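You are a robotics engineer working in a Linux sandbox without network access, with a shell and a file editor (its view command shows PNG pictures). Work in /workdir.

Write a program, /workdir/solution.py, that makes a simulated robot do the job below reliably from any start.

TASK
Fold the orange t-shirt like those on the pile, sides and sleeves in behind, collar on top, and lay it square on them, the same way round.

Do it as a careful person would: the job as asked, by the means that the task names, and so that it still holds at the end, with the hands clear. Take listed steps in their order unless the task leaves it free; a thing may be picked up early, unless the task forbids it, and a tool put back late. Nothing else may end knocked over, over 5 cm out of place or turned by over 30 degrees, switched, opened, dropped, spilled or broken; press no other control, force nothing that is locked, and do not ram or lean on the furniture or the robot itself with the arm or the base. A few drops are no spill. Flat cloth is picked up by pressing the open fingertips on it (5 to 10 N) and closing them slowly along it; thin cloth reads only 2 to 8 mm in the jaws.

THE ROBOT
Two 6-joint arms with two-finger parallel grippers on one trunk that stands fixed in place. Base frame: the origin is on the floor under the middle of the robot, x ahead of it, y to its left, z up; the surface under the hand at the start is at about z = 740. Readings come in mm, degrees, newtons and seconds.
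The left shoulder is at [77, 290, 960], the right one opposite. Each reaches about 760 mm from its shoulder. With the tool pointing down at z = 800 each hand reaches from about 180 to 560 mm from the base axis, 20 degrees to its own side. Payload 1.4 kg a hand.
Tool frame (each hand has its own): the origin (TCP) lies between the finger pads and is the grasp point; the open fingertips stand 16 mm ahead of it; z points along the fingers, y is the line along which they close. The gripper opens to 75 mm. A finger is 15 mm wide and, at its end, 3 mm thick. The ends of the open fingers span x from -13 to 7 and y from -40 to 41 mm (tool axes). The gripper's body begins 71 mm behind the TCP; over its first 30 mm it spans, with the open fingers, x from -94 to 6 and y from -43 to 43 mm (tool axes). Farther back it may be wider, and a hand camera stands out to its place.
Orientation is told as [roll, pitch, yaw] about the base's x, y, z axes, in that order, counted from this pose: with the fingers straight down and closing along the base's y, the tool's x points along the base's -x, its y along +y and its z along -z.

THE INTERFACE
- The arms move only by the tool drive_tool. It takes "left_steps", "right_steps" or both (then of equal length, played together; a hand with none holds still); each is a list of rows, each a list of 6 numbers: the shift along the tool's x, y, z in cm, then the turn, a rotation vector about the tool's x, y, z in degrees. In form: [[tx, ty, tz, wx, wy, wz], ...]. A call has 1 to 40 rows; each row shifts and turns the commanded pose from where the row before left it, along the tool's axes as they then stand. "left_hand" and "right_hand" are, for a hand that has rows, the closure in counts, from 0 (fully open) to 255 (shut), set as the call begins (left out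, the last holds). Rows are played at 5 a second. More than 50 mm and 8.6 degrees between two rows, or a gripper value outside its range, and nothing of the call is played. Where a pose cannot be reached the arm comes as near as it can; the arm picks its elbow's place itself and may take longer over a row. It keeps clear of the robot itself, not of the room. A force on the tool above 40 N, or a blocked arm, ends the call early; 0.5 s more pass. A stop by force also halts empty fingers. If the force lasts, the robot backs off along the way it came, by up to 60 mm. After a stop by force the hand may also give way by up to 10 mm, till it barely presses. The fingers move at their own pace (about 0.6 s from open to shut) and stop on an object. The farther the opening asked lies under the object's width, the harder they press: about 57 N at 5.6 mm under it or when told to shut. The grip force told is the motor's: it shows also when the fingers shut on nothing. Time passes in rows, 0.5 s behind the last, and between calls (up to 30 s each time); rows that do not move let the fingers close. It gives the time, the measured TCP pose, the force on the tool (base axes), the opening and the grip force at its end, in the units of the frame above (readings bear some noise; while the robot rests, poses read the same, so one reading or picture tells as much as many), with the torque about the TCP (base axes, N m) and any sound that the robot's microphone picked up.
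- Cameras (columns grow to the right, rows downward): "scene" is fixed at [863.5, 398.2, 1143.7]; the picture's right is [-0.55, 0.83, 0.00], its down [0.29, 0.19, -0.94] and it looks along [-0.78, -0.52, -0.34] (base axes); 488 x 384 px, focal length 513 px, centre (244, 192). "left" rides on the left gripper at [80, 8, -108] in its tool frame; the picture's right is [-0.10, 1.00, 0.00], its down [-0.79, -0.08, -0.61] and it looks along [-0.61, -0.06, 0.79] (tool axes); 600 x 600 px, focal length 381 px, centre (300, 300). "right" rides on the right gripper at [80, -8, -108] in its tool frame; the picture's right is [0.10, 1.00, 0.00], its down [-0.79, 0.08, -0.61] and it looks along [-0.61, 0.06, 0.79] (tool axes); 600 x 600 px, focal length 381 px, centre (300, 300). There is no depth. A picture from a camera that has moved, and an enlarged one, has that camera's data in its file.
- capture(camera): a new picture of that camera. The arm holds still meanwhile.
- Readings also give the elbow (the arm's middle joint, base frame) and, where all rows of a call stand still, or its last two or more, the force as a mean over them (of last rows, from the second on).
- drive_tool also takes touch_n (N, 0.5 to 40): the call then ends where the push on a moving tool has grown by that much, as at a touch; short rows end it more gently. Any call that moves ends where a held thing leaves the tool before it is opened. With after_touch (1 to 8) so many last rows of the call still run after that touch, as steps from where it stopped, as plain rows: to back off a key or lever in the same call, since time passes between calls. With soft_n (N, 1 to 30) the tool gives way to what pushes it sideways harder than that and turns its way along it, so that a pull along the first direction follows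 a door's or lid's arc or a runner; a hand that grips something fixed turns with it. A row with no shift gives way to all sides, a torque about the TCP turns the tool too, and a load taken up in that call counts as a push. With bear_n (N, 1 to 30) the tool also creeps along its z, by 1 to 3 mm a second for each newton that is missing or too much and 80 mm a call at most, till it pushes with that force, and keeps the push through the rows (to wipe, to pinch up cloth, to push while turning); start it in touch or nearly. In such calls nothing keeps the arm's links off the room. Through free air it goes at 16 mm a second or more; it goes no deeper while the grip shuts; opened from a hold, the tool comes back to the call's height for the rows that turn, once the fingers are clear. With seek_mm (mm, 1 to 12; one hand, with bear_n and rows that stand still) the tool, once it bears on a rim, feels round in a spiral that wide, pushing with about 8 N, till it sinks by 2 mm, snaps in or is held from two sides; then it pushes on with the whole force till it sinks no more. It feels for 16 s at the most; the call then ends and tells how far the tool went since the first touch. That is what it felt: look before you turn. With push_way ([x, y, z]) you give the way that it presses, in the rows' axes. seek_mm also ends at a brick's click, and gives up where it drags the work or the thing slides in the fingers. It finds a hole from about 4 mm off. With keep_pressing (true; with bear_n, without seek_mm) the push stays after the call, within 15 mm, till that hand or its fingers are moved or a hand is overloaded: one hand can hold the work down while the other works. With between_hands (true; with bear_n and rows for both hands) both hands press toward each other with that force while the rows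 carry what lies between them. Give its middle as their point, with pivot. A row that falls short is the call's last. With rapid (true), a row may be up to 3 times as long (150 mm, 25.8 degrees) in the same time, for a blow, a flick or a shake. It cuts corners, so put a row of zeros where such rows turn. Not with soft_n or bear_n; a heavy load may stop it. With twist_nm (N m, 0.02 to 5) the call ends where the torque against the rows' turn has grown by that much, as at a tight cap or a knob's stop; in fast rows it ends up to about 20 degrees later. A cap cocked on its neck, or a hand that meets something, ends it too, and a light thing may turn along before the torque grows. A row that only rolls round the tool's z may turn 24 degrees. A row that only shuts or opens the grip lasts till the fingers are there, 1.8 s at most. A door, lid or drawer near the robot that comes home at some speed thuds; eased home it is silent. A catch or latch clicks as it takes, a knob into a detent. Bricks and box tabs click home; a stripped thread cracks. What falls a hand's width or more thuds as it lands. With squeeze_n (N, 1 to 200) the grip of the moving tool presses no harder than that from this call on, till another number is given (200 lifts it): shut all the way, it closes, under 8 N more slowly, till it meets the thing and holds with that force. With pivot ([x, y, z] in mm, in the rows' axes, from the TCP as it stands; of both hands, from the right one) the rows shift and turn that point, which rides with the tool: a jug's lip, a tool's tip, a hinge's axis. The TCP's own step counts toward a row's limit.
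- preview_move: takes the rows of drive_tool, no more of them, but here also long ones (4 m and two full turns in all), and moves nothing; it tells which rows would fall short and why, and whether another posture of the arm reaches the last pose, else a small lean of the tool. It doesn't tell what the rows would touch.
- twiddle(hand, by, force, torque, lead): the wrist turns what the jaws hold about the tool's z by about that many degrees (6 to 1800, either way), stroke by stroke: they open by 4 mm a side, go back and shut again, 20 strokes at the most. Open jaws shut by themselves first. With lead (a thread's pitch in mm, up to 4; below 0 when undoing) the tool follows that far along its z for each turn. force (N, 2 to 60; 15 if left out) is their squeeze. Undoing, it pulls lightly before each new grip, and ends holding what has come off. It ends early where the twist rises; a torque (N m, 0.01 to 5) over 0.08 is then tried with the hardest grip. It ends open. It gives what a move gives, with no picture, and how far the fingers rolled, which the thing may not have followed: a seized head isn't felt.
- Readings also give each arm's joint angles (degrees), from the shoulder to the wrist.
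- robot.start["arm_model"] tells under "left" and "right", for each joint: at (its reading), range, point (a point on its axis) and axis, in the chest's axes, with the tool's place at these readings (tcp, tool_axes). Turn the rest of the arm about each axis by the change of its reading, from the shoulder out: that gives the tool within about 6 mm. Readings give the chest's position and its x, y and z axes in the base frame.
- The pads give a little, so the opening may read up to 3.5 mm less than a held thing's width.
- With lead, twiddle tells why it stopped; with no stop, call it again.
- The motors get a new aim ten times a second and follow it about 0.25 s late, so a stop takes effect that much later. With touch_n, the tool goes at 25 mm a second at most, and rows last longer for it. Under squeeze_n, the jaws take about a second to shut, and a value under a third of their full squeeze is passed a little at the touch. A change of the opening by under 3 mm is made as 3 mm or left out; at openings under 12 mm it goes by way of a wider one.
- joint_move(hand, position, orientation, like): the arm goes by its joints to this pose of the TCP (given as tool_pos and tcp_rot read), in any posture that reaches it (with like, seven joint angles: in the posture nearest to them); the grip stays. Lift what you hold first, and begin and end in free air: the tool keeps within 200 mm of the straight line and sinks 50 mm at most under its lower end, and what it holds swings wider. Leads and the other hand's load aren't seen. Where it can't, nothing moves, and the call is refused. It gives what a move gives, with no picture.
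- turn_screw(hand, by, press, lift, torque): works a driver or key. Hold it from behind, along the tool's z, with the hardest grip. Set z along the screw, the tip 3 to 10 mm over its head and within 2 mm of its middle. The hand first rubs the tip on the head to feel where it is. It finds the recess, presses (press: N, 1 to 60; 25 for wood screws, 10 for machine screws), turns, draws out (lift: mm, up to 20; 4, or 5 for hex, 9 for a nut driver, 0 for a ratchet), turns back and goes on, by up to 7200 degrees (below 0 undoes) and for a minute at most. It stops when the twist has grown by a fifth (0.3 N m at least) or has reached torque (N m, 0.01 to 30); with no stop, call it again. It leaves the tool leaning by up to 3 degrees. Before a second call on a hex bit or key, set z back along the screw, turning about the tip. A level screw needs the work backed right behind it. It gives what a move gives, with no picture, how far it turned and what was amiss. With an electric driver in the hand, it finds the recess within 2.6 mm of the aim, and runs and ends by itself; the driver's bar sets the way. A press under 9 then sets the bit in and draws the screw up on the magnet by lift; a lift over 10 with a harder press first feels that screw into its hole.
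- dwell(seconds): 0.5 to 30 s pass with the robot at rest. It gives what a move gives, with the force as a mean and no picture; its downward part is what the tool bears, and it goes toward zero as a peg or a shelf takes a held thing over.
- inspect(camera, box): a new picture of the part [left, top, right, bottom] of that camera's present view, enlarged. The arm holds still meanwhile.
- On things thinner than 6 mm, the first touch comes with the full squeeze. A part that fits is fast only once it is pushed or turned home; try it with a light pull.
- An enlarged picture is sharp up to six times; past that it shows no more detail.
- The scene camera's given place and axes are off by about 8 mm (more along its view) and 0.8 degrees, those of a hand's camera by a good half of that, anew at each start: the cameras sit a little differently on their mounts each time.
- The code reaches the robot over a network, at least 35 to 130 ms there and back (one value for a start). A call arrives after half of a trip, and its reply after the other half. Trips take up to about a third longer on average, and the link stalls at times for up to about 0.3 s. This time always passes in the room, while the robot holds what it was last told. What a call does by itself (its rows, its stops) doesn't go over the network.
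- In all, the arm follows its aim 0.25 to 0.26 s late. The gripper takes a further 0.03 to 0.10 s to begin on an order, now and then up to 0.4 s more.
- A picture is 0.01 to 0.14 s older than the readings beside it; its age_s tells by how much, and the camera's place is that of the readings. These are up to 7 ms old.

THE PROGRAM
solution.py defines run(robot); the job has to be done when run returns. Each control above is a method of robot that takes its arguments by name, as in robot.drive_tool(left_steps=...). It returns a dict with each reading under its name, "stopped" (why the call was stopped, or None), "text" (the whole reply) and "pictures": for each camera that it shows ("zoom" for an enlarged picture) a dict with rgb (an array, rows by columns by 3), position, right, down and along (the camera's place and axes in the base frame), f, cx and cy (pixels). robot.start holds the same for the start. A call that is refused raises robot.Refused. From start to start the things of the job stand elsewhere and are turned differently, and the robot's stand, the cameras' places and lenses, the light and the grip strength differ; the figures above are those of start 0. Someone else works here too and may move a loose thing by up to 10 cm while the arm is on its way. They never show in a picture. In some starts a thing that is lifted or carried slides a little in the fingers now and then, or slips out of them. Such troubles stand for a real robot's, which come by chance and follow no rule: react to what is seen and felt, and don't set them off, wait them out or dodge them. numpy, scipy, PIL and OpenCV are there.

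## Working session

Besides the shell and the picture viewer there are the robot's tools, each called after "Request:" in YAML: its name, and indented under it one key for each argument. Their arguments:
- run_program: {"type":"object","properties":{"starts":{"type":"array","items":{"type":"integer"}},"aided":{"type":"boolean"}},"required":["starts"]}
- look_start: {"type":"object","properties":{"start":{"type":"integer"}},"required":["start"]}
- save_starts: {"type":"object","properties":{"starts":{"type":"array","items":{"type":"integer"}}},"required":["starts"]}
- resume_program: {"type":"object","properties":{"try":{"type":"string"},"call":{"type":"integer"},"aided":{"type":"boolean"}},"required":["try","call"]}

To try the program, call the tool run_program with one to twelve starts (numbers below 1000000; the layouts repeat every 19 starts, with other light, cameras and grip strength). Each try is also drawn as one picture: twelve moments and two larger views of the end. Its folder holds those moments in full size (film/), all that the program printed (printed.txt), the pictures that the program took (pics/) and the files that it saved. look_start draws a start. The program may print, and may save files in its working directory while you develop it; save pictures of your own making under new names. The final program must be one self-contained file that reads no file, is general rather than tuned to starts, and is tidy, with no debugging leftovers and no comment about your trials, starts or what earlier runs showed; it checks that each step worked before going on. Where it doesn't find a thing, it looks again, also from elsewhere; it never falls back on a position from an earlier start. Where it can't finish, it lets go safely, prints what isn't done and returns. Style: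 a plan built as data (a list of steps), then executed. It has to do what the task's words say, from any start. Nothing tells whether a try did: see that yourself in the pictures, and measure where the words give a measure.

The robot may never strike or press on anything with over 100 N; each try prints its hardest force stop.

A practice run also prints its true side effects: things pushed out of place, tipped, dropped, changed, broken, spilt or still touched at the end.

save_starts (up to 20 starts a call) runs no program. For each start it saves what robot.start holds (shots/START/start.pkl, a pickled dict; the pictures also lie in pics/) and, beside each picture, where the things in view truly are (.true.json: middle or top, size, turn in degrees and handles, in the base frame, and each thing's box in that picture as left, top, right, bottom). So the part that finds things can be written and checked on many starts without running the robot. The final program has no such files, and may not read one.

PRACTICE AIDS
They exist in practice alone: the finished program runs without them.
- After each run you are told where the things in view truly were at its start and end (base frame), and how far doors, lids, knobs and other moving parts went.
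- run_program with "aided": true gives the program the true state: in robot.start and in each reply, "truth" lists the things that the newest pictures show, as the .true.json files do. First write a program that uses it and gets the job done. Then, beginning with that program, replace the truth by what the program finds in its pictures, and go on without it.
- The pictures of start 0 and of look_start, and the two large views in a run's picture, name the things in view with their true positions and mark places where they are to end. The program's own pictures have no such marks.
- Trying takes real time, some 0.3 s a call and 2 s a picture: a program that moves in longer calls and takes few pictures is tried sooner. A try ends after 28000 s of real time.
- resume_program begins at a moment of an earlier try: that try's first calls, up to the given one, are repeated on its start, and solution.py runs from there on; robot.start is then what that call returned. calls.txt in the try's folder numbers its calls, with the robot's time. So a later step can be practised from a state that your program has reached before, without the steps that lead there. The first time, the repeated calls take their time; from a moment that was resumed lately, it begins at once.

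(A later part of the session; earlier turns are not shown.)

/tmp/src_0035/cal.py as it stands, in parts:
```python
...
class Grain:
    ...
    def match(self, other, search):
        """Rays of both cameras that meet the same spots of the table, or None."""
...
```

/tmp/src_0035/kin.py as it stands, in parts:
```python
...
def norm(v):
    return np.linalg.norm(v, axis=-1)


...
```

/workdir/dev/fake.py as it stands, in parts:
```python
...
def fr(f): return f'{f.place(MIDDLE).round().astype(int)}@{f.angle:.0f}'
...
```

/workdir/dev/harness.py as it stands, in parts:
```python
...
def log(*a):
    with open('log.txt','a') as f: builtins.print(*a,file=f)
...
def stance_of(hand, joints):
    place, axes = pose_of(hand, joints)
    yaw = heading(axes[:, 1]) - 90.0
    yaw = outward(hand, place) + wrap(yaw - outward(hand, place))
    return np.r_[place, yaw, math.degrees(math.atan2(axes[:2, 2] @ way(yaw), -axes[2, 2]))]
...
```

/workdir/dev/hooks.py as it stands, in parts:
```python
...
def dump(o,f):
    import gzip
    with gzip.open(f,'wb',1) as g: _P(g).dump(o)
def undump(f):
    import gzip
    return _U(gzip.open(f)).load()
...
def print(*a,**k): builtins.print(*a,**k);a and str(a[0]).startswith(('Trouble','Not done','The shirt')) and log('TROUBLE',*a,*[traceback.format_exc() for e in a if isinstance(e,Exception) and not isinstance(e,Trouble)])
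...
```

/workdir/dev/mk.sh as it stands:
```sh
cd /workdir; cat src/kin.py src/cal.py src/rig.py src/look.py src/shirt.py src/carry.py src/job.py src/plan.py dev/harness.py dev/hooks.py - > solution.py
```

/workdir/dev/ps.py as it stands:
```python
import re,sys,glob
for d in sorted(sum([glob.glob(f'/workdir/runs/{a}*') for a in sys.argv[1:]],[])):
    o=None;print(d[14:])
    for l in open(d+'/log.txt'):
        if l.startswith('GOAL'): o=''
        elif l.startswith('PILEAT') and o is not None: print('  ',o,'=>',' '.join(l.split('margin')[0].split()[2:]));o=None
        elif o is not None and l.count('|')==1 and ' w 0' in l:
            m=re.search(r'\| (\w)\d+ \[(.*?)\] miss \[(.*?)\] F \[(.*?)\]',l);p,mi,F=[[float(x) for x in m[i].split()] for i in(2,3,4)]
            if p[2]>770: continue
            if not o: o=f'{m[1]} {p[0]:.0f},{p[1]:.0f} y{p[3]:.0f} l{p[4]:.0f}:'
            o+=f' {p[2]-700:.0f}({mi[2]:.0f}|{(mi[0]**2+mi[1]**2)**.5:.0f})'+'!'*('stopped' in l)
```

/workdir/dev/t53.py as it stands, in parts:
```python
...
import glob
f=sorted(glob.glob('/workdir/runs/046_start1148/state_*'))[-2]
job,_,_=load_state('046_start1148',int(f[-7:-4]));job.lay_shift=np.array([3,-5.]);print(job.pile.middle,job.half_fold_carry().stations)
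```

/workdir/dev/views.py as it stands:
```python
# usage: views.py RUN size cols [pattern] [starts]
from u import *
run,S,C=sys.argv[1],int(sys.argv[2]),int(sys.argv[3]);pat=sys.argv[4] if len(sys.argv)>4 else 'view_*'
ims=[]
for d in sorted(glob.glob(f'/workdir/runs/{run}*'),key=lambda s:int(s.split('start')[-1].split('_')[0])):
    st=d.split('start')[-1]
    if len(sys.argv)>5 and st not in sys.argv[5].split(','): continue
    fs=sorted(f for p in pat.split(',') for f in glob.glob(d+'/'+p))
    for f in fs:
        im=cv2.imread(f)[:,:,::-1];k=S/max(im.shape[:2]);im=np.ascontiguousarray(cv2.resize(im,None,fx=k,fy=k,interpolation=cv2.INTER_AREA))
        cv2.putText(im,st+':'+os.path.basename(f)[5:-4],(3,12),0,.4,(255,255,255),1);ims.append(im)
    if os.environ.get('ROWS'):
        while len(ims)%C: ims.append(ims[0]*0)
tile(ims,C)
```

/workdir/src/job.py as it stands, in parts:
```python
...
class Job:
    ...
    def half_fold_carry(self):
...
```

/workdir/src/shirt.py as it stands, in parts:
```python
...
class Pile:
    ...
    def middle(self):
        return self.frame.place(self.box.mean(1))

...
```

```bash
cd /workdir; cat > dev/ly.py <<'E'
import re,sys,glob
for d in sorted(sum([glob.glob(f'/workdir/runs/{a}*') for a in sys.argv[1:]],[])):
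    on=False
    for l in open(d+'/log.txt'):
        if l.startswith('##'):
            on='and_lay' in l
            if on: print(d[14:])
        elif on and l.startswith(('CARRY','    [','PINCH','TROUBLE')): print(re.sub(' +',' ',l.rstrip()))
        elif on and l.startswith('PACKET'): print(l[:35])
        elif on and l.count('|')==2:
            m=re.findall(r'\| (\w)\d+ \[(.*?)\] miss \[(.*?)\] F \[(.*?)\] w (\S+)',l)
            if float(m[0][4])<17 and float(m[0][1].split()[2])>780: print('   >',*[re.sub(' +',' ',f'[{x[1]}] miss[{x[2]}] w{x[4]}') for x in m])
E
python3 dev/ly.py 046_start1141 046_start1144 047_start1160 047_start1163 047_start1155 047_start1162
```

```text
046_start1141
CARRY cost 32.9 [(1, ('left', 'right'))]
 [463 208 741 -90 44] [495 87 741 90 31]
 [462 211 851 -75 55] [496 84 851 90 44]
 [ 462 212 1006 -75 67] [ 496 82 1006 90 67]
 [ 654 34 1043 -54 75] [ 737 -72 1043 67 86]
 [ 654 34 1021 -54 75] [ 737 -72 1021 67 86]
 [657 37 995 -54 75] [740 -70 995 68 86]
 [590 -16 915 -49 62] [ 673 -122 915 72 62]
 [531 -62 839 -52 44] [ 614 -168 839 68 44]
 [502 -85 801 -52 44] [ 585 -191 801 83 44]
PINCH 68 l5.2 r6.5
   > [ 462 210 1001 -76 67] miss[0 2 5] w5.0 [491 87 998 90 67] miss[ 5 -5 8] w6.5
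   > [ 654 33 1022 -54 75] miss[ 0 1 -1] w5.0 [ 732 -66 1020 69 86] miss[ 5 -6 1] w6.2
   > [510 -90 805 -52 45] miss[-4 1 -5] w5.0 [ 592 -193 806 83 45] miss[-2 -4 -4] w6.0
PACKET 0.59 rise 36 [-10.6 -10.1] 0
046_start1144
CARRY cost 35.9 [(1, ('left', 'right'))]
 [467 198 741 -91 44] [494 92 741 74 44]
 [466 201 851 -76 55] [495 89 851 104 54]
 [ 466 203 1006 -76 67] [ 496 88 1006 99 67]
 [ 654 33 1044 -54 75] [ 731 -58 1044 69 86]
 [ 654 33 1022 -54 75] [ 731 -58 1022 69 86]
 [657 36 996 -54 75] [734 -55 996 69 86]
 [592 -20 916 -49 62] [ 670 -110 916 73 62]
 [535 -68 840 -49 55] [ 613 -159 840 70 44]
 [507 -92 802 -50 55] [ 585 -183 802 86 38]
PINCH 68 l6.2 r5.3
   > [ 463 199 1000 -76 67] miss[3 4 5] w6.2 [491 92 999 100 67] miss[ 4 -4 7] w5.3
   > [ 652 32 1024 -55 75] miss[ 2 1 -2] w5.6 [ 725 -48 1020 71 86] miss[ 7 -10 2] w5.0
   > [512 -91 809 -50 56] miss[-5 2 -9] w5.3 [ 583 -178 811 86 39] miss[-1 -4 -7] w5.0
PACKET 0.88 rise 30 [-3.9  1.5] -5.
047_start1155
CARRY cost 39.6 [(1, ('left', 'right'))]
 [472 234 741 -91 44] [500 126 741 74 44]
 [472 237 851 -76 55] [500 123 851 89 55]
 [ 471 239 1006 -61 55] [ 501 121 1006 95 75]
 [ 647 77 1045 -43 67] [ 736 -6 1045 55 96]
 [ 647 77 1023 -43 67] [ 736 -6 1023 55 96]
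 [650 80 997 -43 67] [739 -3 997 55 96]
 [593 17 917 -46 62] [682 -66 917 80 75]
 [543 -39 841 -43 55] [ 632 -122 841 77 67]
 [518 -66 803 -43 55] [ 608 -150 803 77 55]
PINCH 68 l6.2 r5.0
   > [ 467 235 1005 -62 55] miss[4 4 1] w5.3 [498 123 997 95 75] miss[ 3 -2 9] w4.7
   > [ 642 75 1022 -44 67] miss[5 3 1] w5.3 [ 730 0 1022 58 96] miss[ 6 -6 1] w4.7
   > [521 -66 809 -44 55] miss[ 3 2 -5] w5.3 [ 607 -147 802 78 56] miss[ 2 -4 2] w4.0
PACKET 1.11 chest [-3.9 -0.2] fault
047_start1160
CARRY cost 38.6 [(1, ('left', 'right'))]
 [462 191 740 -91 44] [488 81 740 74 44]
 [461 194 850 -76 55] [489 78 850 103 54]
 [ 461 196 1005 -76 67] [ 489 76 1005 93 80]
 [ 653 37 1043 -42 75] [ 737 -53 1043 52 96]
 [ 653 37 1021 -42 75] [ 737 -53 1021 52 96]
 [656 39 995 -42 75] [740 -50 995 52 96]
 [595 -20 915 -49 62] [ 680 -110 915 76 75]
 [542 -73 839 -46 55] [ 626 -162 839 74 67]
 [515 -99 801 -46 55] [ 600 -188 801 74 55]
PINCH 68 l5.7 r4.1
PINCH 75.0 r4.9
   > [ 459 191 1001 -77 67] miss[1 5 4] w5.5 [484 82 998 93 79] miss[ 5 -6 7] w4.8
   > [ 652 35 1020 -42 75] miss[1 2 1] w5.5 [ 734 -46 1018 54 95] miss[ 4 -7 4] w4.8
   > [519 -99 808 -47 56] miss[-3 2 -6] w5.5 [ 597 -183 803 74 55] miss[ 1 -7 2] w4.6
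PACKET 1.32 chest [ 7.7 19.8] fault
047_start1162
CARRY cost 17.0 [(1, ('left', 'right'))]
 [454 158 742 -77 44] [476 68 742 -77 -30]
 [454 161 852 -77 55] [476 65 852 -77 -45]
 [ 453 163 1007 -77 67] [ 477 63 1007 -77 -62]
 [ 554 -213 1045 -75 80] [ 554 -316 1045 -108 -61]
 [ 554 -213 1023 -75 80] [ 554 -316 1023 -108 -61]
 [ 558 -213 997 -75 80] [ 558 -316 997 -108 -61]
 [ 473 -215 917 -75 67] [ 473 -318 917 -105 -45]
 [ 398 -217 841 -90 55] [ 398 -320 841 -90 -30]
 [ 361 -217 803 -90 44] [ 361 -320 803 -90 -30]
PINCH 68 l6.5 r6.8
   > [ 452 158 1005 -77 67] miss[2 5 2] w6.5 [ 472 68 1003 -76 -62] miss[ 4 -5 3] w6.5
   > [ 547 -217 1025 -76 80] miss[ 7 3 -2] w6.1 [ 554 -307 1025 -107 -61] miss[ 0 -9 -2] w6.5
   > [ 372 -224 808 -90 45] miss[-4 4 -7] w6.1 [ 362 -320 803 -90 -31] miss[-2 -3 -2] w6.5
PACKET 0.83 chest [5.2 1.6] faults 
TROUBLE The shirt lies folded on the pile.
047_start1163
CARRY cost 37.7 [(1, ('left', 'right'))]
 [457 200 740 -76 44] [484 84 740 74 44]
 [456 203 850 -76 55] [485 81 850 89 55]
 [ 455 205 1005 -61 55] [ 486 79 1005 93 80]
 [ 646 41 1047 -54 75] [ 735 -52 1047 52 96]
 [ 646 41 1025 -54 75] [ 735 -52 1025 52 96]
 [649 44 999 -54 75] [737 -50 999 52 96]
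 [588 -16 919 -49 62] [ 677 -109 919 76 75]
 [535 -68 843 -46 44] [ 624 -162 843 73 67]
 [508 -94 805 -46 44] [ 597 -188 805 74 55]
PINCH 68 l5.5 r5.8
   > [ 455 201 1005 -62 56] miss[0 4 1] w5.5 [ 483 83 1001 93 79] miss[ 3 -4 4] w5.5
   > [ 643 41 1025 -54 75] miss[3 0 0] w5.3 [ 726 -42 1020 57 95] miss[ 9 -11 5] w4.6
   > [ 519 -101 813 -47 45] miss[-4 2 -8] w5.3 [ 601 -190 808 75 56] miss[ 2 -5 2] w4.4
PACKET 1.43 chest [ -4.9 -15.2] fau
047_start1163
CARRY cost 34.6 [(1, ('left', 'right'))]
 [455 203 742 -78 44] [482 81 742 102 31]
 [454 206 852 -78 55] [482 78 852 102 44]
 [ 454 208 1007 -63 55] [ 483 76 1007 102 67]
 [ 637 51 1047 -41 75] [ 734 -43 1047 70 86]
 [ 637 51 1025 -41 75] [ 734 -43 1025 70 86]
 [640 54 999 -41 75] [736 -41 999 70 86]
 [582 -8 919 -49 62] [ 678 -102 919 73 62]
 [530 -62 843 -44 44] [ 626 -157 843 76 55]
 [505 -89 805 -44 44] [ 601 -184 805 76 44]
PINCH 68 l4.8 r6.7
   > [ 457 204 1010 -64 56] miss[-3 4 -3] w4.8 [ 482 80 1016 103 67] miss[ 1 -4 -9] w6.7
   > [ 635 48 1026 -42 75] miss[ 3 3 -1] w4.6 [ 733 -33 1022 72 86] miss[ 0 -11 3] w6.4
   > [512 -95 814 -46 46] miss[-1 6 -9] w4.6 [ 600 -185 812 77 45] miss[ 0 -8 -3] w6.4
PACKET 1.56 chest [12.5 -5.3] fault
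```

```bash
cd /workdir; python3 dev/ps.py 047_start1163 047_start1155 047_start1157 047_start1160; grep -B3 -m1 'passed its limit' runs/047_start1155/log.txt | sed 's/  */ /g; s/stopped in row.*|  *l/ STOP l/' | cut -c1-230;  grep -B3 -m1 'passed its limit' runs/047_start1163/log.txt | sed 's/  */ /g' | cut -c1-230; cd dev; ROWS=1 python3 views.py 047_start1163 200 9 'view_*slid.*'
```

```text
047_start1155
   l 667,242 y16 l25: 49(-21|8) 67(-7|3) 50(2|12) 53(-1|1) => [586.5 28.3] 49.5
   l 528,147 y38 l18: 42(-10|5) 56(-2|2) 46(0|4) 44(2|1) => [623.1 -30.4] 38.5
   l 535,57 y27 l24: 42(-12|4) 52(1|4) 48(-2|4) 45(0|2) => [674.5 -87. ] 44.0
   l 606,15 y47 l25: 42(-17|6) 52(2|4) 45(1|5) 49(-4|16)! => [ 716.9 -133.4] 45.5
    => [620.3 -40.8] 47.0
   l 541,53 y18 l43: 41(-12|7) 57(-3|4) 46(-1|3) 43(3|7) => [ 673.7 -102. ] 43.5
   r 582,-22 y32 l43: 41(-12|6) 54(0|1) 47(-2|8) 47(-2|4) => [ 706. -129.] 49.5
047_start1157
    => [623.5 -89.7] 53.5
   r 541,8 y35 l43: 39(-11|4) 55(-3|1) 46(-2|9) 41(3|2) => [ 666.3 -142.2] 39.5
   r 534,-91 y27 l43: 38(-8|3) 56(-4|2) 44(0|7) 40(5|4) => [ 710.1 -171.5] 55.5
   r 622,-77 y37 l42: 38(-12|4) 54(-2|1) 47(-3|2) 39(5|2) => [ 722.3 -179.6] 52.0
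047_start1160
    => [620.2 -79.8] 43.5
   l 501,-32 y30 l27: 48(-21|13) 64(-4|0) 53(-1|5) 53(-2|4) => [ 708.7 -124.1] 47.0
   r 597,-67 y66 l27: 48(-20|12) 61(-2|2) 53(-2|9) 50(1|2) => [ 778.5 -152.5] 43.5
047_start1163
    => [615.9 -75.6] 43.5
   l 490,-29 y11 l44: 41(-13|9) 51(2|2) 46(-2|55)! => [620.7 -78.4] 44.0
   l 497,-28 y31 l25: 41(-13|7) 50(2|2) 45(-1|3) 43(1|4) => [ 700.6 -111.3] 49.5
   r 597,-47 y68 l26: 48(-21|14) 62(-11|12) => [ 727.1 -123.7] 44.0
   r 593,-81 y58 l23: 39(-11|10) 62(-9|7) 58(-13|11) => [ 732.1 -125.7] 44.0
   r 600,-83 y66 l25: 43(-15|11) 60(-6|6) 59(-13|10) => [ 737.1 -126.7] 44.0
   r 603,-85 y67 l24: 40(-12|8) 62(-9|8) 59(-14|11) => [ 741.1 -127.7] 44.0
   r 608,-86 y67 l24: 40(-12|10) 66(-13|9) 58(-13|10) => [ 742.1 -128.7] 44.0
    => [620.5 -74. ] 45.5
52 real 196 sim 112.3 | l4 [609 14 784 47 25] miss [0 1 2] F [ 1.9 -0.1 -0.1] w 0.0
53 real 197 sim 113.7 | l3 [605 16 752 47 24] miss [ 4 -1 2] F [-1. 0.4 1.9] w 0.0
54 real 200 sim 115.4 | l6 [628 -21 745 47 25] miss [ 2 -5 1] F [-2.1 2.1 0.2] w 0.0
55 real 203 sim 117.0  STOP l8 [647 -53 749 47 25] miss [-10 12 -4] F [ 0.6 -0.2 0. ] w 0.0 stops so far: 1, the hardest at 40 N stopped in row 6 (left hand): the force on the tool passed its limit at 40 N (the readings are from a
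195 real 2417 sim 426.0 | l8 [490 -29 741 11 44] miss [ -5 7 -13] F [-4.3 3. 6.4] w 0.0
196 real 2426 sim 427.3 | l3 [493 -30 785 11 44] miss [-1 3 0] F [ 1.2 0.4 -1.5] w 0.0
197 real 2431 sim 428.5 | l3 [490 -27 751 11 43] miss [2 0 2] F [0. 0.3 0.3] w 0.0
198 real 2441 sim 429.7 stopped in row 3 (left hand): the force on the tool passed its limit at 40 N (the readings | l7 [492 -32 746 11 44] miss [ 51 -21 -2] F [-0.9 0.6 -0.6] w 0.0 stops so far: 1, the hardest at 40 N stopped in 
```

View /workdir/pics/a.png

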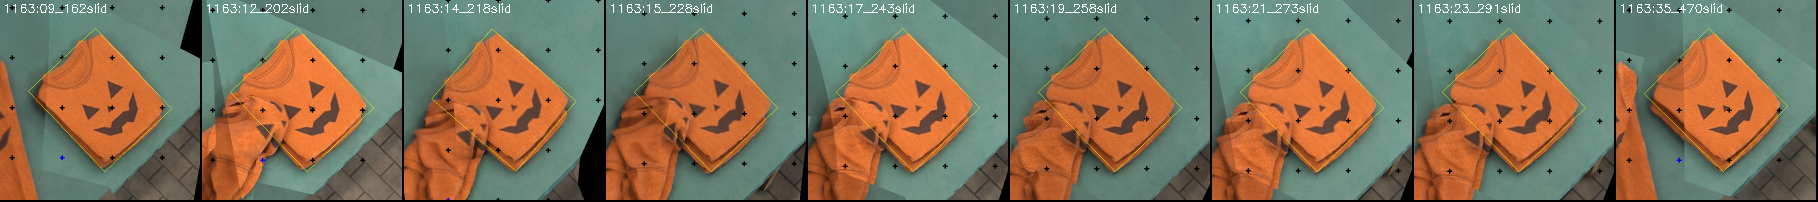

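```bash
cd /workdir/dev; sh mk.sh </dev/null; cat > t54.py <<'E'
from fake import *
import fake,glob,re,sys
out=[]
for d in sorted(sum([glob.glob(f'/workdir/runs/{a}*') for a in '038 039 040 041 046 047'.split()],[])):
    last=None;pend=None
    have=[int(f[-7:-4]) for f in sorted(glob.glob(d+'/state_*'))]
    for l in open(d+'/log.txt'):
        m=re.match(r'(\d+) real',l)
        if l.startswith('##') and 'and_lay' in l: pend='x';rows=[]
        elif m and pend=='x': pend=max(h for h in have if h<int(m[1]))
        elif pend and l.startswith('    ['): rows.append(re.sub(' +',' ',l.strip()))
        elif l.startswith('PACKET') and pend:
            job=undump(f'{d}/state_{pend:03d}.pkl')[0];job.rig.calibration.shots=[];job.rig.calibration.ties={};job.table.shots=[];job.final=None
            out.append((d[14:],pend,job,rows,re.sub(' +',' ',l[7:].strip())));pend=None
dump(out,'/tmp/lays.pkl');print(len(out))
E
python3 t54.py; cat > t55.py <<'E'
from fake import *
import fake,sys
old=fake.half_fold_way
for name,call,job,rows,pk in undump('/tmp/lays.pkl'):
    if name<'046' or not any(a in name for a in sys.argv[1:]): continue
    job.lay_shift=np.zeros(2);print(name,call,'strip',fr(job.shirt.frame),'pile',job.pile.middle.round(),job.pile.frame.angle,pk[:5])
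    for care in (6,24):
        def hw(p,z):
            s=old(p,z);s[0][6]=care;return s
        fake.half_fold_way=hw
        try: c=job.half_fold_carry()
        except Trouble as e: print(e);continue
        print('   ',care,round(c.cost),len(c.pinches),'w',round(c.stations[0,4]),*['/'.join(','.join(map(str,np.round(stance_of(h,t[i])[3:]).astype(int))) for h,t in c.tracks.items()) for i in c.marks[[0,1,2,4,6,8]]])
E
python3 t55.py 1141 1144 1151 1155 1157 > /tmp/o1 & python3 t55.py 1160 1163 1162 1159 1152 > /tmp/o2; wait; cat /tmp/o1 /tmp/o2
```

```text
49
046_start1141 110 strip [494 149]@15 pile [613. -82.] 38.0 0.59 
    6 33 1 w 125 -90,44/90,31 -75,55/90,44 -75,67/90,67 -54,75/68,86 -49,62/72,62 -52,44/83,44
    24 35 1 w 135 -75,44/90,31 -75,55/105,55 -75,67/90,67 -54,75/67,86 -49,62/71,62 -52,38/83,44
046_start1144 122 strip [493 148]@14 pile [613. -80.] 40.5 0.88 
    6 36 1 w 109 -91,44/74,44 -76,55/89,44 -76,67/89,67 -54,75/69,86 -49,62/73,62 -49,55/85,38
    24 38 1 w 131 -76,44/89,31 -76,55/104,55 -76,67/89,67 -54,75/68,86 -49,62/72,62 -49,44/85,44
046_start1151 251 strip [ 520 -155]@-14 pile [ 347. -356.] -11.5 1.42 
    6 31 1 w 97 -89,44/91,44 -97,62/76,55 -92,75/76,67 -77,86/49,67 -86,67/63,44 -102,75/64,16
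    24 33 1 w 109 -89,44/91,44 -103,54/76,55 -91,75/76,67 -77,86/48,67 -87,67/63,44 -102,67/63,16
047_start1155 266 strip [503 182]@14 pile [620. -41.] 47.0 1.11 
    6 40 1 w 112 -91,44/74,44 -76,55/89,55 -61,55/95,75 -43,67/55,96 -46,62/80,75 -43,55/77,55
    24 49 1 w 122 -76,44/74,44 -76,55/99,62 -61,55/94,75 -43,67/55,96 -43,55/79,75 -43,44/77,55
047_start1157 174 strip [469 117]@22 pile [623. -90.] 53.5 0.91 
    6 47 1 w 111 -83,44/82,44 -68,55/97,55 -68,67/102,80 -33,75/53,96 -41,62/76,75 -36,55/68,55
    24 46 1 w 123 -68,44/112,31 -68,55/97,44 -68,67/97,67 -33,75/74,86 -33,62/75,75 -37,55/68,55
047_start1152 213 strip [472 118]@13 pile [ 460. -215.] 1.5 1.27 
    6 19 1 w 100 -77,44/103,44 -77,55/103,55 -77,67/98,67 -72,75/71,67 -78,62/71,67 -88,44/92,44
    24 19 1 w 100 -77,44/103,44 -77,55/103,55 -77,67/98,67 -72,75/71,67 -78,62/71,67 -88,44/92,44
047_start1152 335 strip [466 115]@13 pile [ 458. -216.] 0.0 1.89 
    6 22 2 w 95 -77,44/-77,-30 -77,55/-77,-45 -77,67/-77,-62 -73,75/-108,-61 -78,62/-105,-45 -90,44/-90,-30
    24 25 1 w 95 -77,44/103,44 -77,55/103,55 -77,67/103,67 -73,75/70,67 -78,62/70,67 -90,44/90,44
047_start1159 154 strip [459 130]@11 pile [ 472. -340.] 3.5 1.62 
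    6 26 1 w 117 -79,44/101,44 -79,55/101,44 -79,67/101,67 -68,86/48,67 -83,75/64,44 -86,55/78,31
    24 27 1 w 117 -79,44/101,44 -79,55/101,55 -79,67/101,67 -68,86/48,67 -83,75/64,44 -86,55/78,31
047_start1159 324 strip [460 135]@13 pile [ 469. -338.] 3.5 1.47 
    6 26 1 w 105 -77,44/103,44 -77,55/103,44 -77,67/103,67 -58,86/48,67 -84,75/63,44 -86,55/78,38
    24 26 1 w 105 -77,44/103,44 -77,55/103,55 -77,67/103,67 -58,86/48,67 -84,75/63,44 -86,55/78,38
047_start1160 125 strip [489 138]@14 pile [620. -80.] 43.5 1.32 
    6 39 1 w 113 -91,44/74,44 -76,55/103,54 -76,67/93,80 -42,75/52,96 -49,62/76,75 -46,55/74,55
    24 45 1 w 123 -91,44/89,31 -76,55/104,55 -76,67/98,67 -54,75/51,96 -49,62/76,75 -46,44/73,55
047_start1162 112 strip [481 116]@13 pile [ 451. -266.] 0.0 0.83 
    6 17 1 w 93 -77,44/-77,-30 -77,55/-77,-45 -77,67/-77,-62 -75,80/-108,-61 -75,67/-105,-45 -90,44/-90,-30
    24 18 1 w 93 -77,44/-77,-30 -77,55/-77,-45 -77,67/-77,-62 -75,80/-108,-61 -75,67/-105,-45 -90,44/-90,-30
047_start1163 162 strip [485 145]@14 pile [616. -76.] 43.5 1.43 
    6 38 1 w 119 -76,44/74,44 -76,55/89,55 -61,55/93,80 -54,75/52,96 -49,62/76,75 -46,44/73,55
    24 48 1 w 119 -76,44/74,44 -76,55/98,67 -61,55/93,80 -54,75/52,96 -49,62/76,75 -46,44/73,55
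047_start1163 470 strip [487 146]@12 pile [620. -74.] 45.5 1.56 
    6 35 1 w 125 -78,44/102,31 -78,55/102,55 -63,55/97,67 -41,75/52,96 -49,62/76,75 -44,44/76,55
    24 37 1 w 125 -78,44/102,31 -78,55/102,55 -63,55/97,67 -41,75/52,96 -49,62/76,75 -44,44/76,55
```

```bash
cd /workdir/dev; ROWS=1 python3 views.py 047 150 13 'view_*spread*,view_*first*,view_*find*,view_*second*' 1152,1159,1155,1163; cd ..; python3 dev/ly.py 047_start1159 047_start1152 047_start1154| grep -v '^ \['
```

```text
047_start1152
CARRY cost 18.8 [(1, ('left', 'right'))]
PINCH 68 l5.7 r6.5
   > [ 436 170 1000 -77 67] miss[ 3 -1 2] w5.7 [459 62 995 104 66] miss[5 0 7] w6.5
   > [ 555 -162 1019 -73 75] miss[ 7 0 -1] w5.7 [ 559 -268 1016 70 66] miss[ 2 -4 2] w6.3
   > [ 376 -165 801 -90 44] miss[-1 -1 -4] w5.7 [ 374 -276 801 90 44] miss[-3 0 -1] w6.3
PACKET 1.27 chest [-8.  -5.4] fault
047_start1152
CARRY cost 21.5 [(1, ('right',)), (4, ('left',))]
PINCH 68 r5.5
PINCH 68 l6.5
   > [ 436 161 1001 -77 67] miss[ 1 -1 1] w6.5 [459 58 998 -77 -61] miss[ 2 -1 4] w5.5
   > [ 554 -160 1019 -73 75] miss[ 5 -2 -1] w6.5 [ 557 -264 1014 -108 -61] miss[ 1 -3 4] w5.5
   > [ 375 -170 799 -90 45] miss[-3 0 -3] w6.5 [ 369 -274 803 -90 -30] miss[-3 -1 -1] w5.5
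PACKET 1.89 chest [ 1.9 -7.9] fault
047_start1154
CARRY cost 23.6 [(1, ('right',)), (4, ('left',))]
PINCH 68 r6.9
PINCH 68 l6.2
   > [442 156 998 -79 67] miss[1 4 5] w6.1 [460 65 999 -78 -62] miss[ 4 -5 4] w6.7
   > [ 550 -238 1007 -77 79] miss[ 5 4 13] w6.1 [ 558 -331 1019 -105 -61] miss[ 3 -6 1] w6.6
   > [ 370 -264 819 -86 45] miss[ 0 0 -4] w6.1 [ 377 -365 807 -87 -31] miss[-5 -2 -5] w6.6
PACKET 0.91 chest [ 6.4 -9.4] fault
TROUBLE The shirt lies folded on the pile.
047_start1159
CARRY cost 26.2 [(1, ('left', 'right'))]
PINCH 68 l4.6 r5.3
   > [429 188 998 -79 66] miss[0 2 6] w4.6 [ 449 70 1000 102 67] miss[ 5 -5 4] w5.1
   > [ 561 -271 1012 -69 85] miss[6 3 8] w4.4 [ 568 -385 1019 50 67] miss[ 6 -10 2] w5.1
   > [ 382 -281 805 -86 55] miss[-3 2 4] w4.4 [ 387 -405 804 78 32] miss[-1 -3 -2] w4.8
PACKET 1.62 chest [1.2 3.4] faults 
047_start1159
CARRY cost 26.4 [(1, ('left', 'right'))]
PINCH 68 l5.1 r6.2
   > [431 190 999 -77 66] miss[ 4 -1 5] w5.1 [462 77 996 103 66] miss[-1 0 8] w6.2
   > [ 562 -277 1017 -59 86] miss[6 2 3] w4.8 [ 576 -386 1017 49 67] miss[ 0 -4 2] w6.2
   > [ 385 -287 800 -86 55] miss[-4 2 2] w4.6 [ 386 -399 803 79 38] miss[-4 -1 -1] w5.3
PACKET 1.47 chest [9.8 7.4] faults 
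```

View /workdir/pics/a.png

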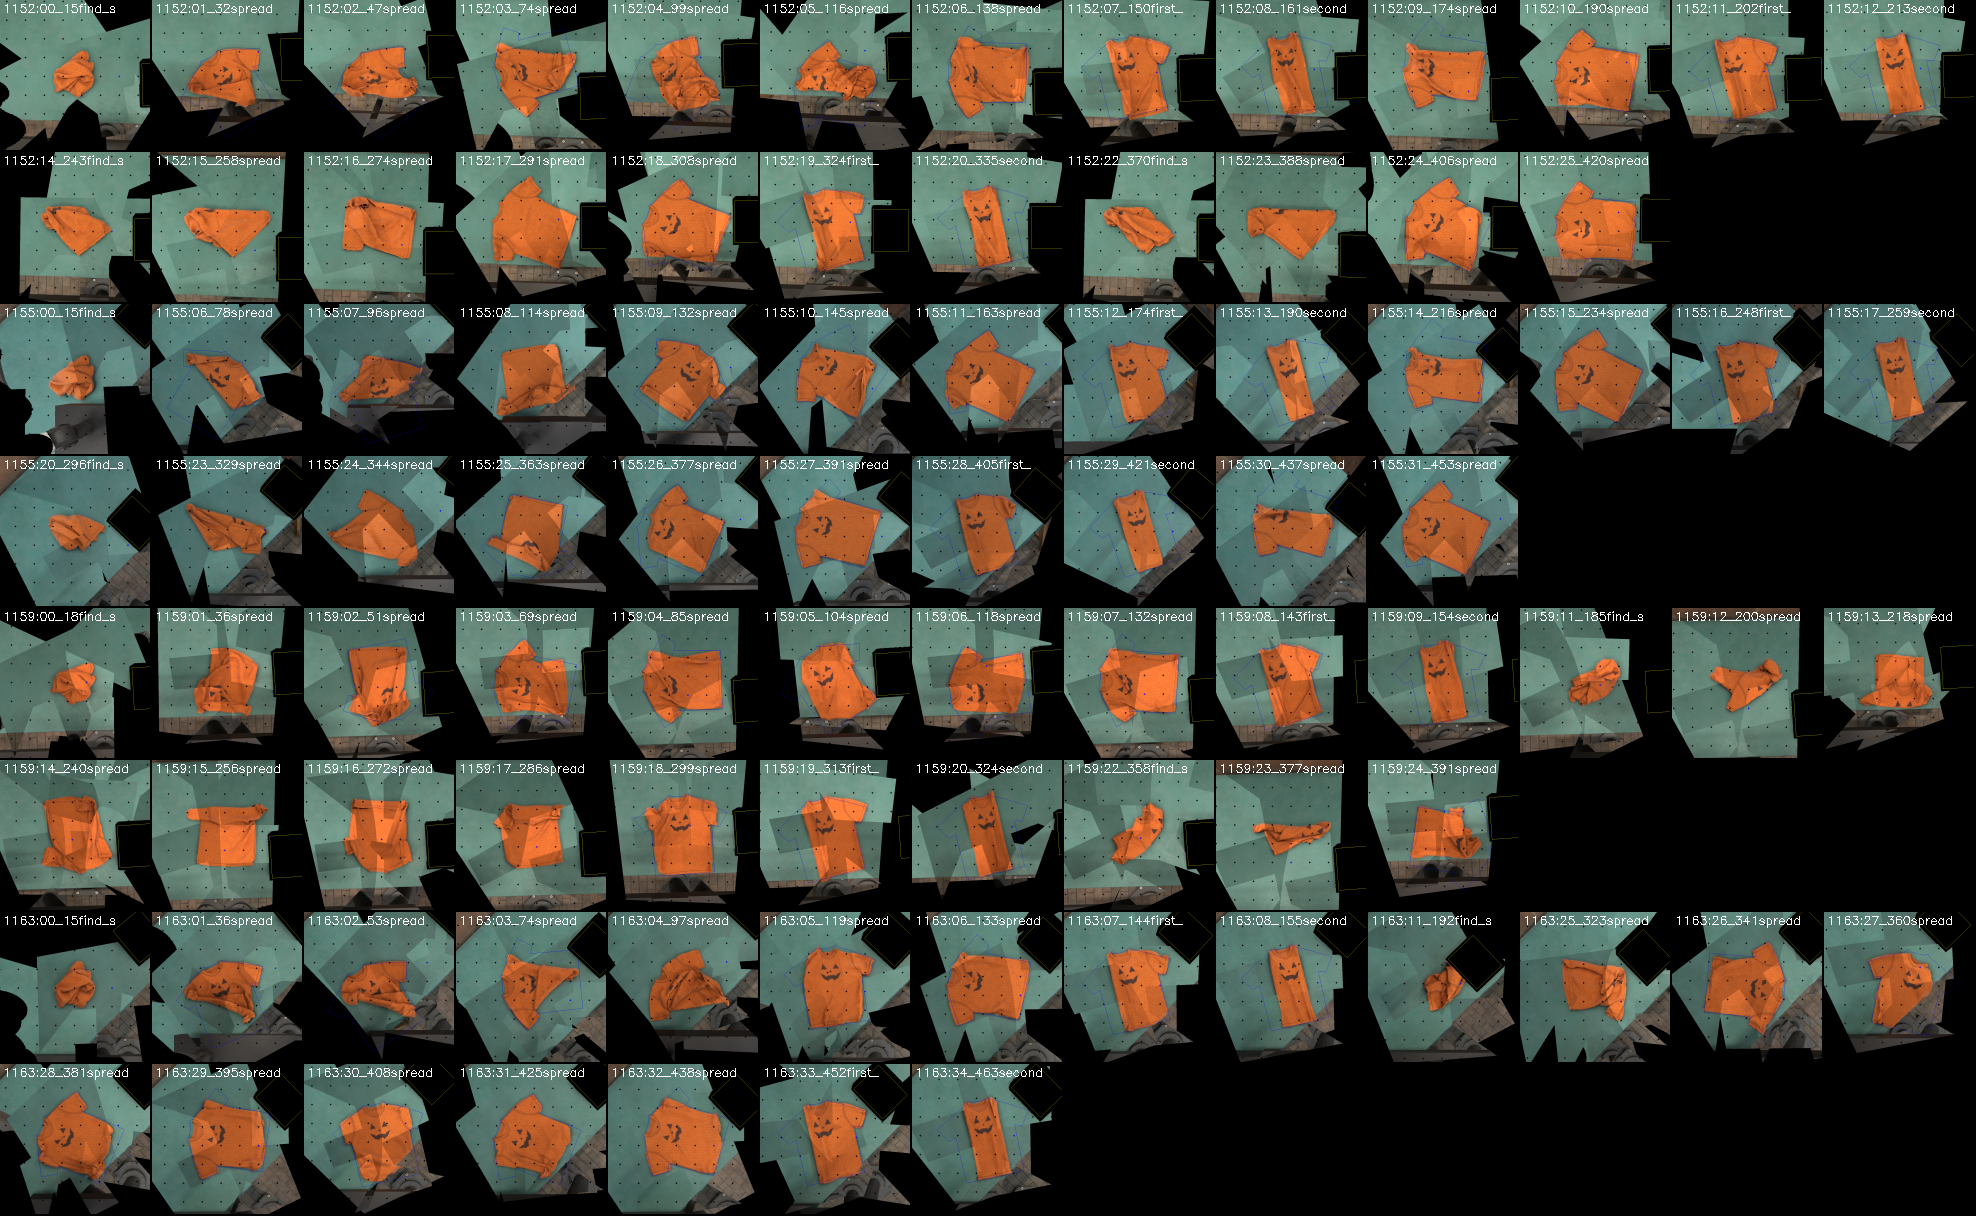

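```bash
cd /workdir; cat > dev/ly2.py <<'E'
import re,sys,glob,numpy as np
R=[]
for d in sorted(sum([glob.glob(f'/workdir/runs/{a}*') for a in sys.argv[1:]],[])):
    on=False;hist=[];pp={}
    for l in open(d+'/log.txt'):
        if l.startswith('##'): on='and_lay' in l;p=[];rows=[];tg=l.split()[1][:3]
        elif l.startswith('LOOK'): hist.append(re.search(r'held \[(.*?)\]',l)[1].replace('None','N') if 'spread' in l else l.split()[2][0].upper())
        elif l.startswith('  ends'): ed=re.findall(r'\[(.*?)\]',l.split('edges')[1])[:5];ed=[np.ptp(np.array(e.split(),float)) for e in ed]
        elif l.startswith('PICKED'): pp[tg]=w=eval(l[7:])
        elif on and l.startswith('PINCH'): p.append(l.split(None,2)[2].strip())
        elif on and l.startswith('    ['): rows.append([np.array(x.split(),float) for x in re.findall(r'\[(.*?)\]',l)])
        elif on and l.startswith('PACKET'):
            a,b=[np.array(x.split(),float).round().astype(int) for x in re.findall(r'\[(.*?)\]',l)[-2:]]
            W=np.linalg.norm((rows[0][0]-rows[0][1])[:2])
            R.append((max(a[1],b[1]),f"{d[14:17]}:{d[-4:]} L{b[1]:3d} R{a[1]:3d} sum{a[1]+b[1]:3d} | pinch {w} n{len(p)} inset {(ed[2]-W)/2:.0f} widths {np.array(ed).round().astype(int)} fir {pp['fir']} sec {pp['sec']} {' '.join(hist[-5:-2])}"))
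for r in sorted(R): print(r[1])
E
python3 dev/ly2.py 038 039 040 041 046 047
```

```text
040:1085 L  2 R  5 sum  7 | pinch [6.0, 6.2] n2 inset 30 widths [155 148 151 149 159] fir [3.2, 3.9] sec [3.2, 2.8] F -1 1
038:1048 L  0 R  6 sum  6 | pinch [6.6, 7.2] n2 inset 35 widths [159 159 161 164 172] fir [4.2, 3.9] sec [3.9, 3.3] N -1 1
046:1142 L  6 R  0 sum  6 | pinch [6.0, 6.2] n2 inset 37 widths [160 155 159 163 177] fir [3.4, 2.9] sec [3.2, 3.0] 1 F -1
046:1145 L -4 R  6 sum  2 | pinch [5.8, 6.1] n2 inset 34 widths [159 158 160 163 173] fir [4.7, 2.9] sec [3.2, 3.6] N -1 1
047:1161 L  2 R  6 sum  8 | pinch [6.1, 6.8] n2 inset 38 widths [165 170 170 171 188] fir [4.2, 3.2] sec [4.4, 4.2] 0 1 -1
039:1080 L  1 R  7 sum  8 | pinch [5.2, 5.9] n1 inset 37 widths [154 160 166 161 164] fir [5.2, 3.1] sec [3.1, 3.1] 1 0 -1
046:1141 L  7 R  5 sum 12 | pinch [5.2, 6.5] n1 inset 23 widths [164 168 172 170 176] fir [3.4, 2.8] sec [2.9, 2.9] N -1 1
046:1143 L  7 R  3 sum 10 | pinch [6.5, 6.8] n1 inset 36 widths [159 159 163 164 166] fir [3.8, 3.1] sec [3.0, 2.9] N -1 1
046:1140 L  7 R  8 sum 15 | pinch [6.8, 6.5] n1 inset 35 widths [175 172 173 177 172] fir [3.8, 3.5] sec [4.2, 4.0] -1 F -1
047:1158 L  8 R  8 sum 16 | pinch [5.5, 7.0] n1 inset 36 widths [169 173 175 173 186] fir [3.7, 3.7] sec [3.3, 3.3] N 1 -1
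047:1154 L -5 R  9 sum  4 | pinch [6.2, 6.7] n2 inset 36 widths [170 167 164 166 176] fir [3.5, 3.7] sec [3.0, 3.5] 1 0 -1
047:1162 L  8 R 10 sum 18 | pinch [6.5, 6.8] n1 inset 36 widths [157 161 164 163 172] fir [3.2, 4.0] sec [3.2, 3.2] N 1 -1
038:1055 L 11 R -1 sum 10 | pinch [7.5, 5.7] n2 inset 37 widths [157 166 161 164 170] fir [3.3, 3.1] sec [2.9, 2.9] F N -1
040:1093 L 12 R -2 sum 10 | pinch [6.5, 6.8] n2 inset 36 widths [154 155 159 162 173] fir [3.2, 4.0] sec [3.0, 3.5] 1 0 -1
041:1103 L 12 R 11 sum 23 | pinch [5.7, 6.8] n1 inset 31 widths [163 166 166 163 177] fir [3.4, 3.6] sec [3.4, 3.1] N N F
046:1149 L 12 R  3 sum 15 | pinch [6.1, 6.4] n1 inset 37 widths [162 165 168 169 174] fir [5.5, 3.8] sec [3.8, 3.8] 0 1 -1
046:1150 L -2 R 12 sum 10 | pinch [5.5, 6.2] n2 inset 36 widths [169 169 168 170 170] fir [3.3, 3.3] sec [3.3, 2.9] F N -1
047:1157 L 12 R -8 sum  4 | pinch [6.2, 5.2] n1 inset 30 widths [162 163 171 168 178] fir [3.0, 3.0] sec [2.5, 3.5] N -1 1
047:1161 L  8 R 12 sum 20 | pinch [6.6, 6.1] n1 inset 29 widths [156 158 161 164 178] fir [3.4, 3.2] sec [2.9, 2.9] N -1 1
047:1152 L 14 R 10 sum 24 | pinch [5.7, 6.5] n1 inset 36 widths [164 171 172 172 177] fir [3.9, 2.9] sec [3.1, 3.8] S -1 1
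038:1049 L  5 R 15 sum 20 | pinch [5.6, 5.3] n1 inset 29 widths [164 162 165 170 175] fir [3.6, 2.9] sec [4.1, 3.1] 1 N -1
039:1065 L 12 R 15 sum 27 | pinch [6.5, 4.9] n1 inset 31 widths [155 157 162 158 162] fir [3.0, 3.0] sec [4.6, 3.8] N N F
046:1146 L 15 R  5 sum 20 | pinch [6.0, 5.2] n1 inset 36 widths [164 170 179 179 182] fir [4.2, 3.9] sec [2.9, 3.2] 1 0 -1
047:1153 L -2 R 15 sum 13 | pinch [5.8, 6.7] n1 inset 36 widths [168 171 173 173 183] fir [3.5, 6.4] sec [4.1, 3.2] -1 N 1
039:1064 L  3 R 16 sum 19 | pinch [6.4, 6.4] n2 inset 35 widths [165 166 166 165 173] fir [3.2, 3.6] sec [2.8, 4.0] 0 -1 1
039:1066 L 16 R -1 sum 15 | pinch [6.1, 6.5] n2 inset 37 widths [168 166 164 160 176] fir [4.2, 3.0] sec [3.0, 2.7] F -1 1
047:1156 L  8 R 16 sum 24 | pinch [7.0, 5.6] n1 inset 36 widths [180 180 178 169 160] fir [3.4, 3.4] sec [3.9, 2.8] 0 1 -1
038:1046 L 12 R 17 sum 29 | pinch [6.4, 6.1] n1 inset 24 widths [161 158 157 156 189] fir [3.2, 3.2] sec [3.8, 2.9] N N F
039:1074 L 17 R  5 sum 22 | pinch [7.1, 6.7] n2 inset 36 widths [166 171 166 158 181] fir [3.2, 3.0] sec [3.9, 3.2] F N -1
038:1045 L 18 R 11 sum 29 | pinch [6.2, 6.5] n2 inset 36 widths [182 162 169 170 167] fir [4.0, 3.5] sec [3.5, 3.0] N -1 1
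046:1144 L 18 R 11 sum 29 | pinch [6.2, 5.3] n1 inset 29 widths [161 164 168 169 172] fir [3.7, 2.8] sec [2.8, 3.1] 1 N -1
047:1160 L 18 R 17 sum 35 | pinch [5.7, 4.9] n2 inset 23 widths [162 163 159 162 169] fir [3.1, 2.8] sec [3.9, 2.9] 1 0 -1
040:1087 L  3 R 19 sum 22 | pinch [5.1, 5.3] n1 inset 36 widths [166 164 173 170 175] fir [3.2, 3.0] sec [3.7, 3.0] 0 -1 1
046:1148 L  4 R 19 sum 23 | pinch [5.7, 5.2] n2 inset 36 widths [158 164 169 171 176] fir [3.2, 3.0] sec [2.9, 2.7] 1 0 -1
047:1155 L 19 R 14 sum 33 | pinch [6.2, 5.0] n1 inset 24 widths [162 163 160 158 164] fir [3.4, 3.1] sec [3.7, 3.4] S -1 1
041:1106 L 20 R 17 sum 37 | pinch [5.3, 5.0] n1 inset 36 widths [175 177 179 174 174] fir [4.3, 2.9] sec [2.6, 2.9] 1 0 -1
041:1117 L 19 R 20 sum 39 | pinch [5.3, 5.0] n1 inset 31 widths [168 170 170 163 181] fir [4.8, 4.6] sec [3.8, 4.3] 1 N -1
041:1119 L 21 R  8 sum 29 | pinch [4.4, 6.0] n1 inset 36 widths [170 177 176 177 174] fir [4.2, 2.6] sec [3.2, 4.0] 1 0 -1
040:1100 L  3 R 22 sum 25 | pinch [6.5, 5.0] n1 inset 30 widths [161 163 166 169 179] fir [3.0, 3.2] sec [2.8, 3.0] F -1 1
046:1147 L 22 R -1 sum 21 | pinch [6.2, 6.3] n1 inset 34 widths [166 168 169 175 186] fir [3.3, 3.0] sec [4.0, 3.9] N 0 1
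047:1163 L  9 R 22 sum 31 | pinch [5.5, 5.8] n1 inset 24 widths [158 164 167 163 175] fir [3.7, 3.9] sec [3.0, 3.0] 0 N -1
046:1147 L 23 R  5 sum 28 | pinch [6.9, 6.4] n1 inset 36 widths [160 165 166 172 184] fir [3.1, 2.9] sec [2.9, 3.7] N N 1
047:1159 L 25 R 18 sum 43 | pinch [5.1, 6.2] n1 inset 36 widths [181 178 178 172 179] fir [3.9, 3.0] sec [3.2, 3.0] N N N
047:1163 L 25 R 11 sum 36 | pinch [4.8, 6.7] n1 inset 24 widths [179 172 173 173 177] fir [4.6, 3.5] sec [3.9, 2.8] 0 1 -1
038:1062 L 13 R 26 sum 39 | pinch [6.0, 5.2] n1 inset 36 widths [158 169 172 170 174] fir [4.0, 3.2] sec [3.5, 3.0] A -1 1
046:1151 L 28 R  4 sum 32 | pinch [5.3, 5.0] n1 inset 36 widths [156 164 169 159 154] fir [3.4, 4.0] sec [2.8, 4.0] N -1 F
047:1159 L 20 R 28 sum 48 | pinch [4.6, 5.3] n1 inset 35 widths [182 172 187 186 183] fir [3.9, 4.8] sec [2.8, 3.7] 0 1 -1
047:1152 L 32 R 18 sum 50 | pinch [6.5, 5.5] n2 inset 36 widths [180 170 167 173 177] fir [3.1, 3.4] sec [3.0, 4.0] N N N
041:1113 L 30 R105 sum135 | pinch [4.4, 4.8] n3 inset 29 widths [158 159 163 167 165] fir [3.1, 3.8] sec [3.6, 3.1] S S S
```

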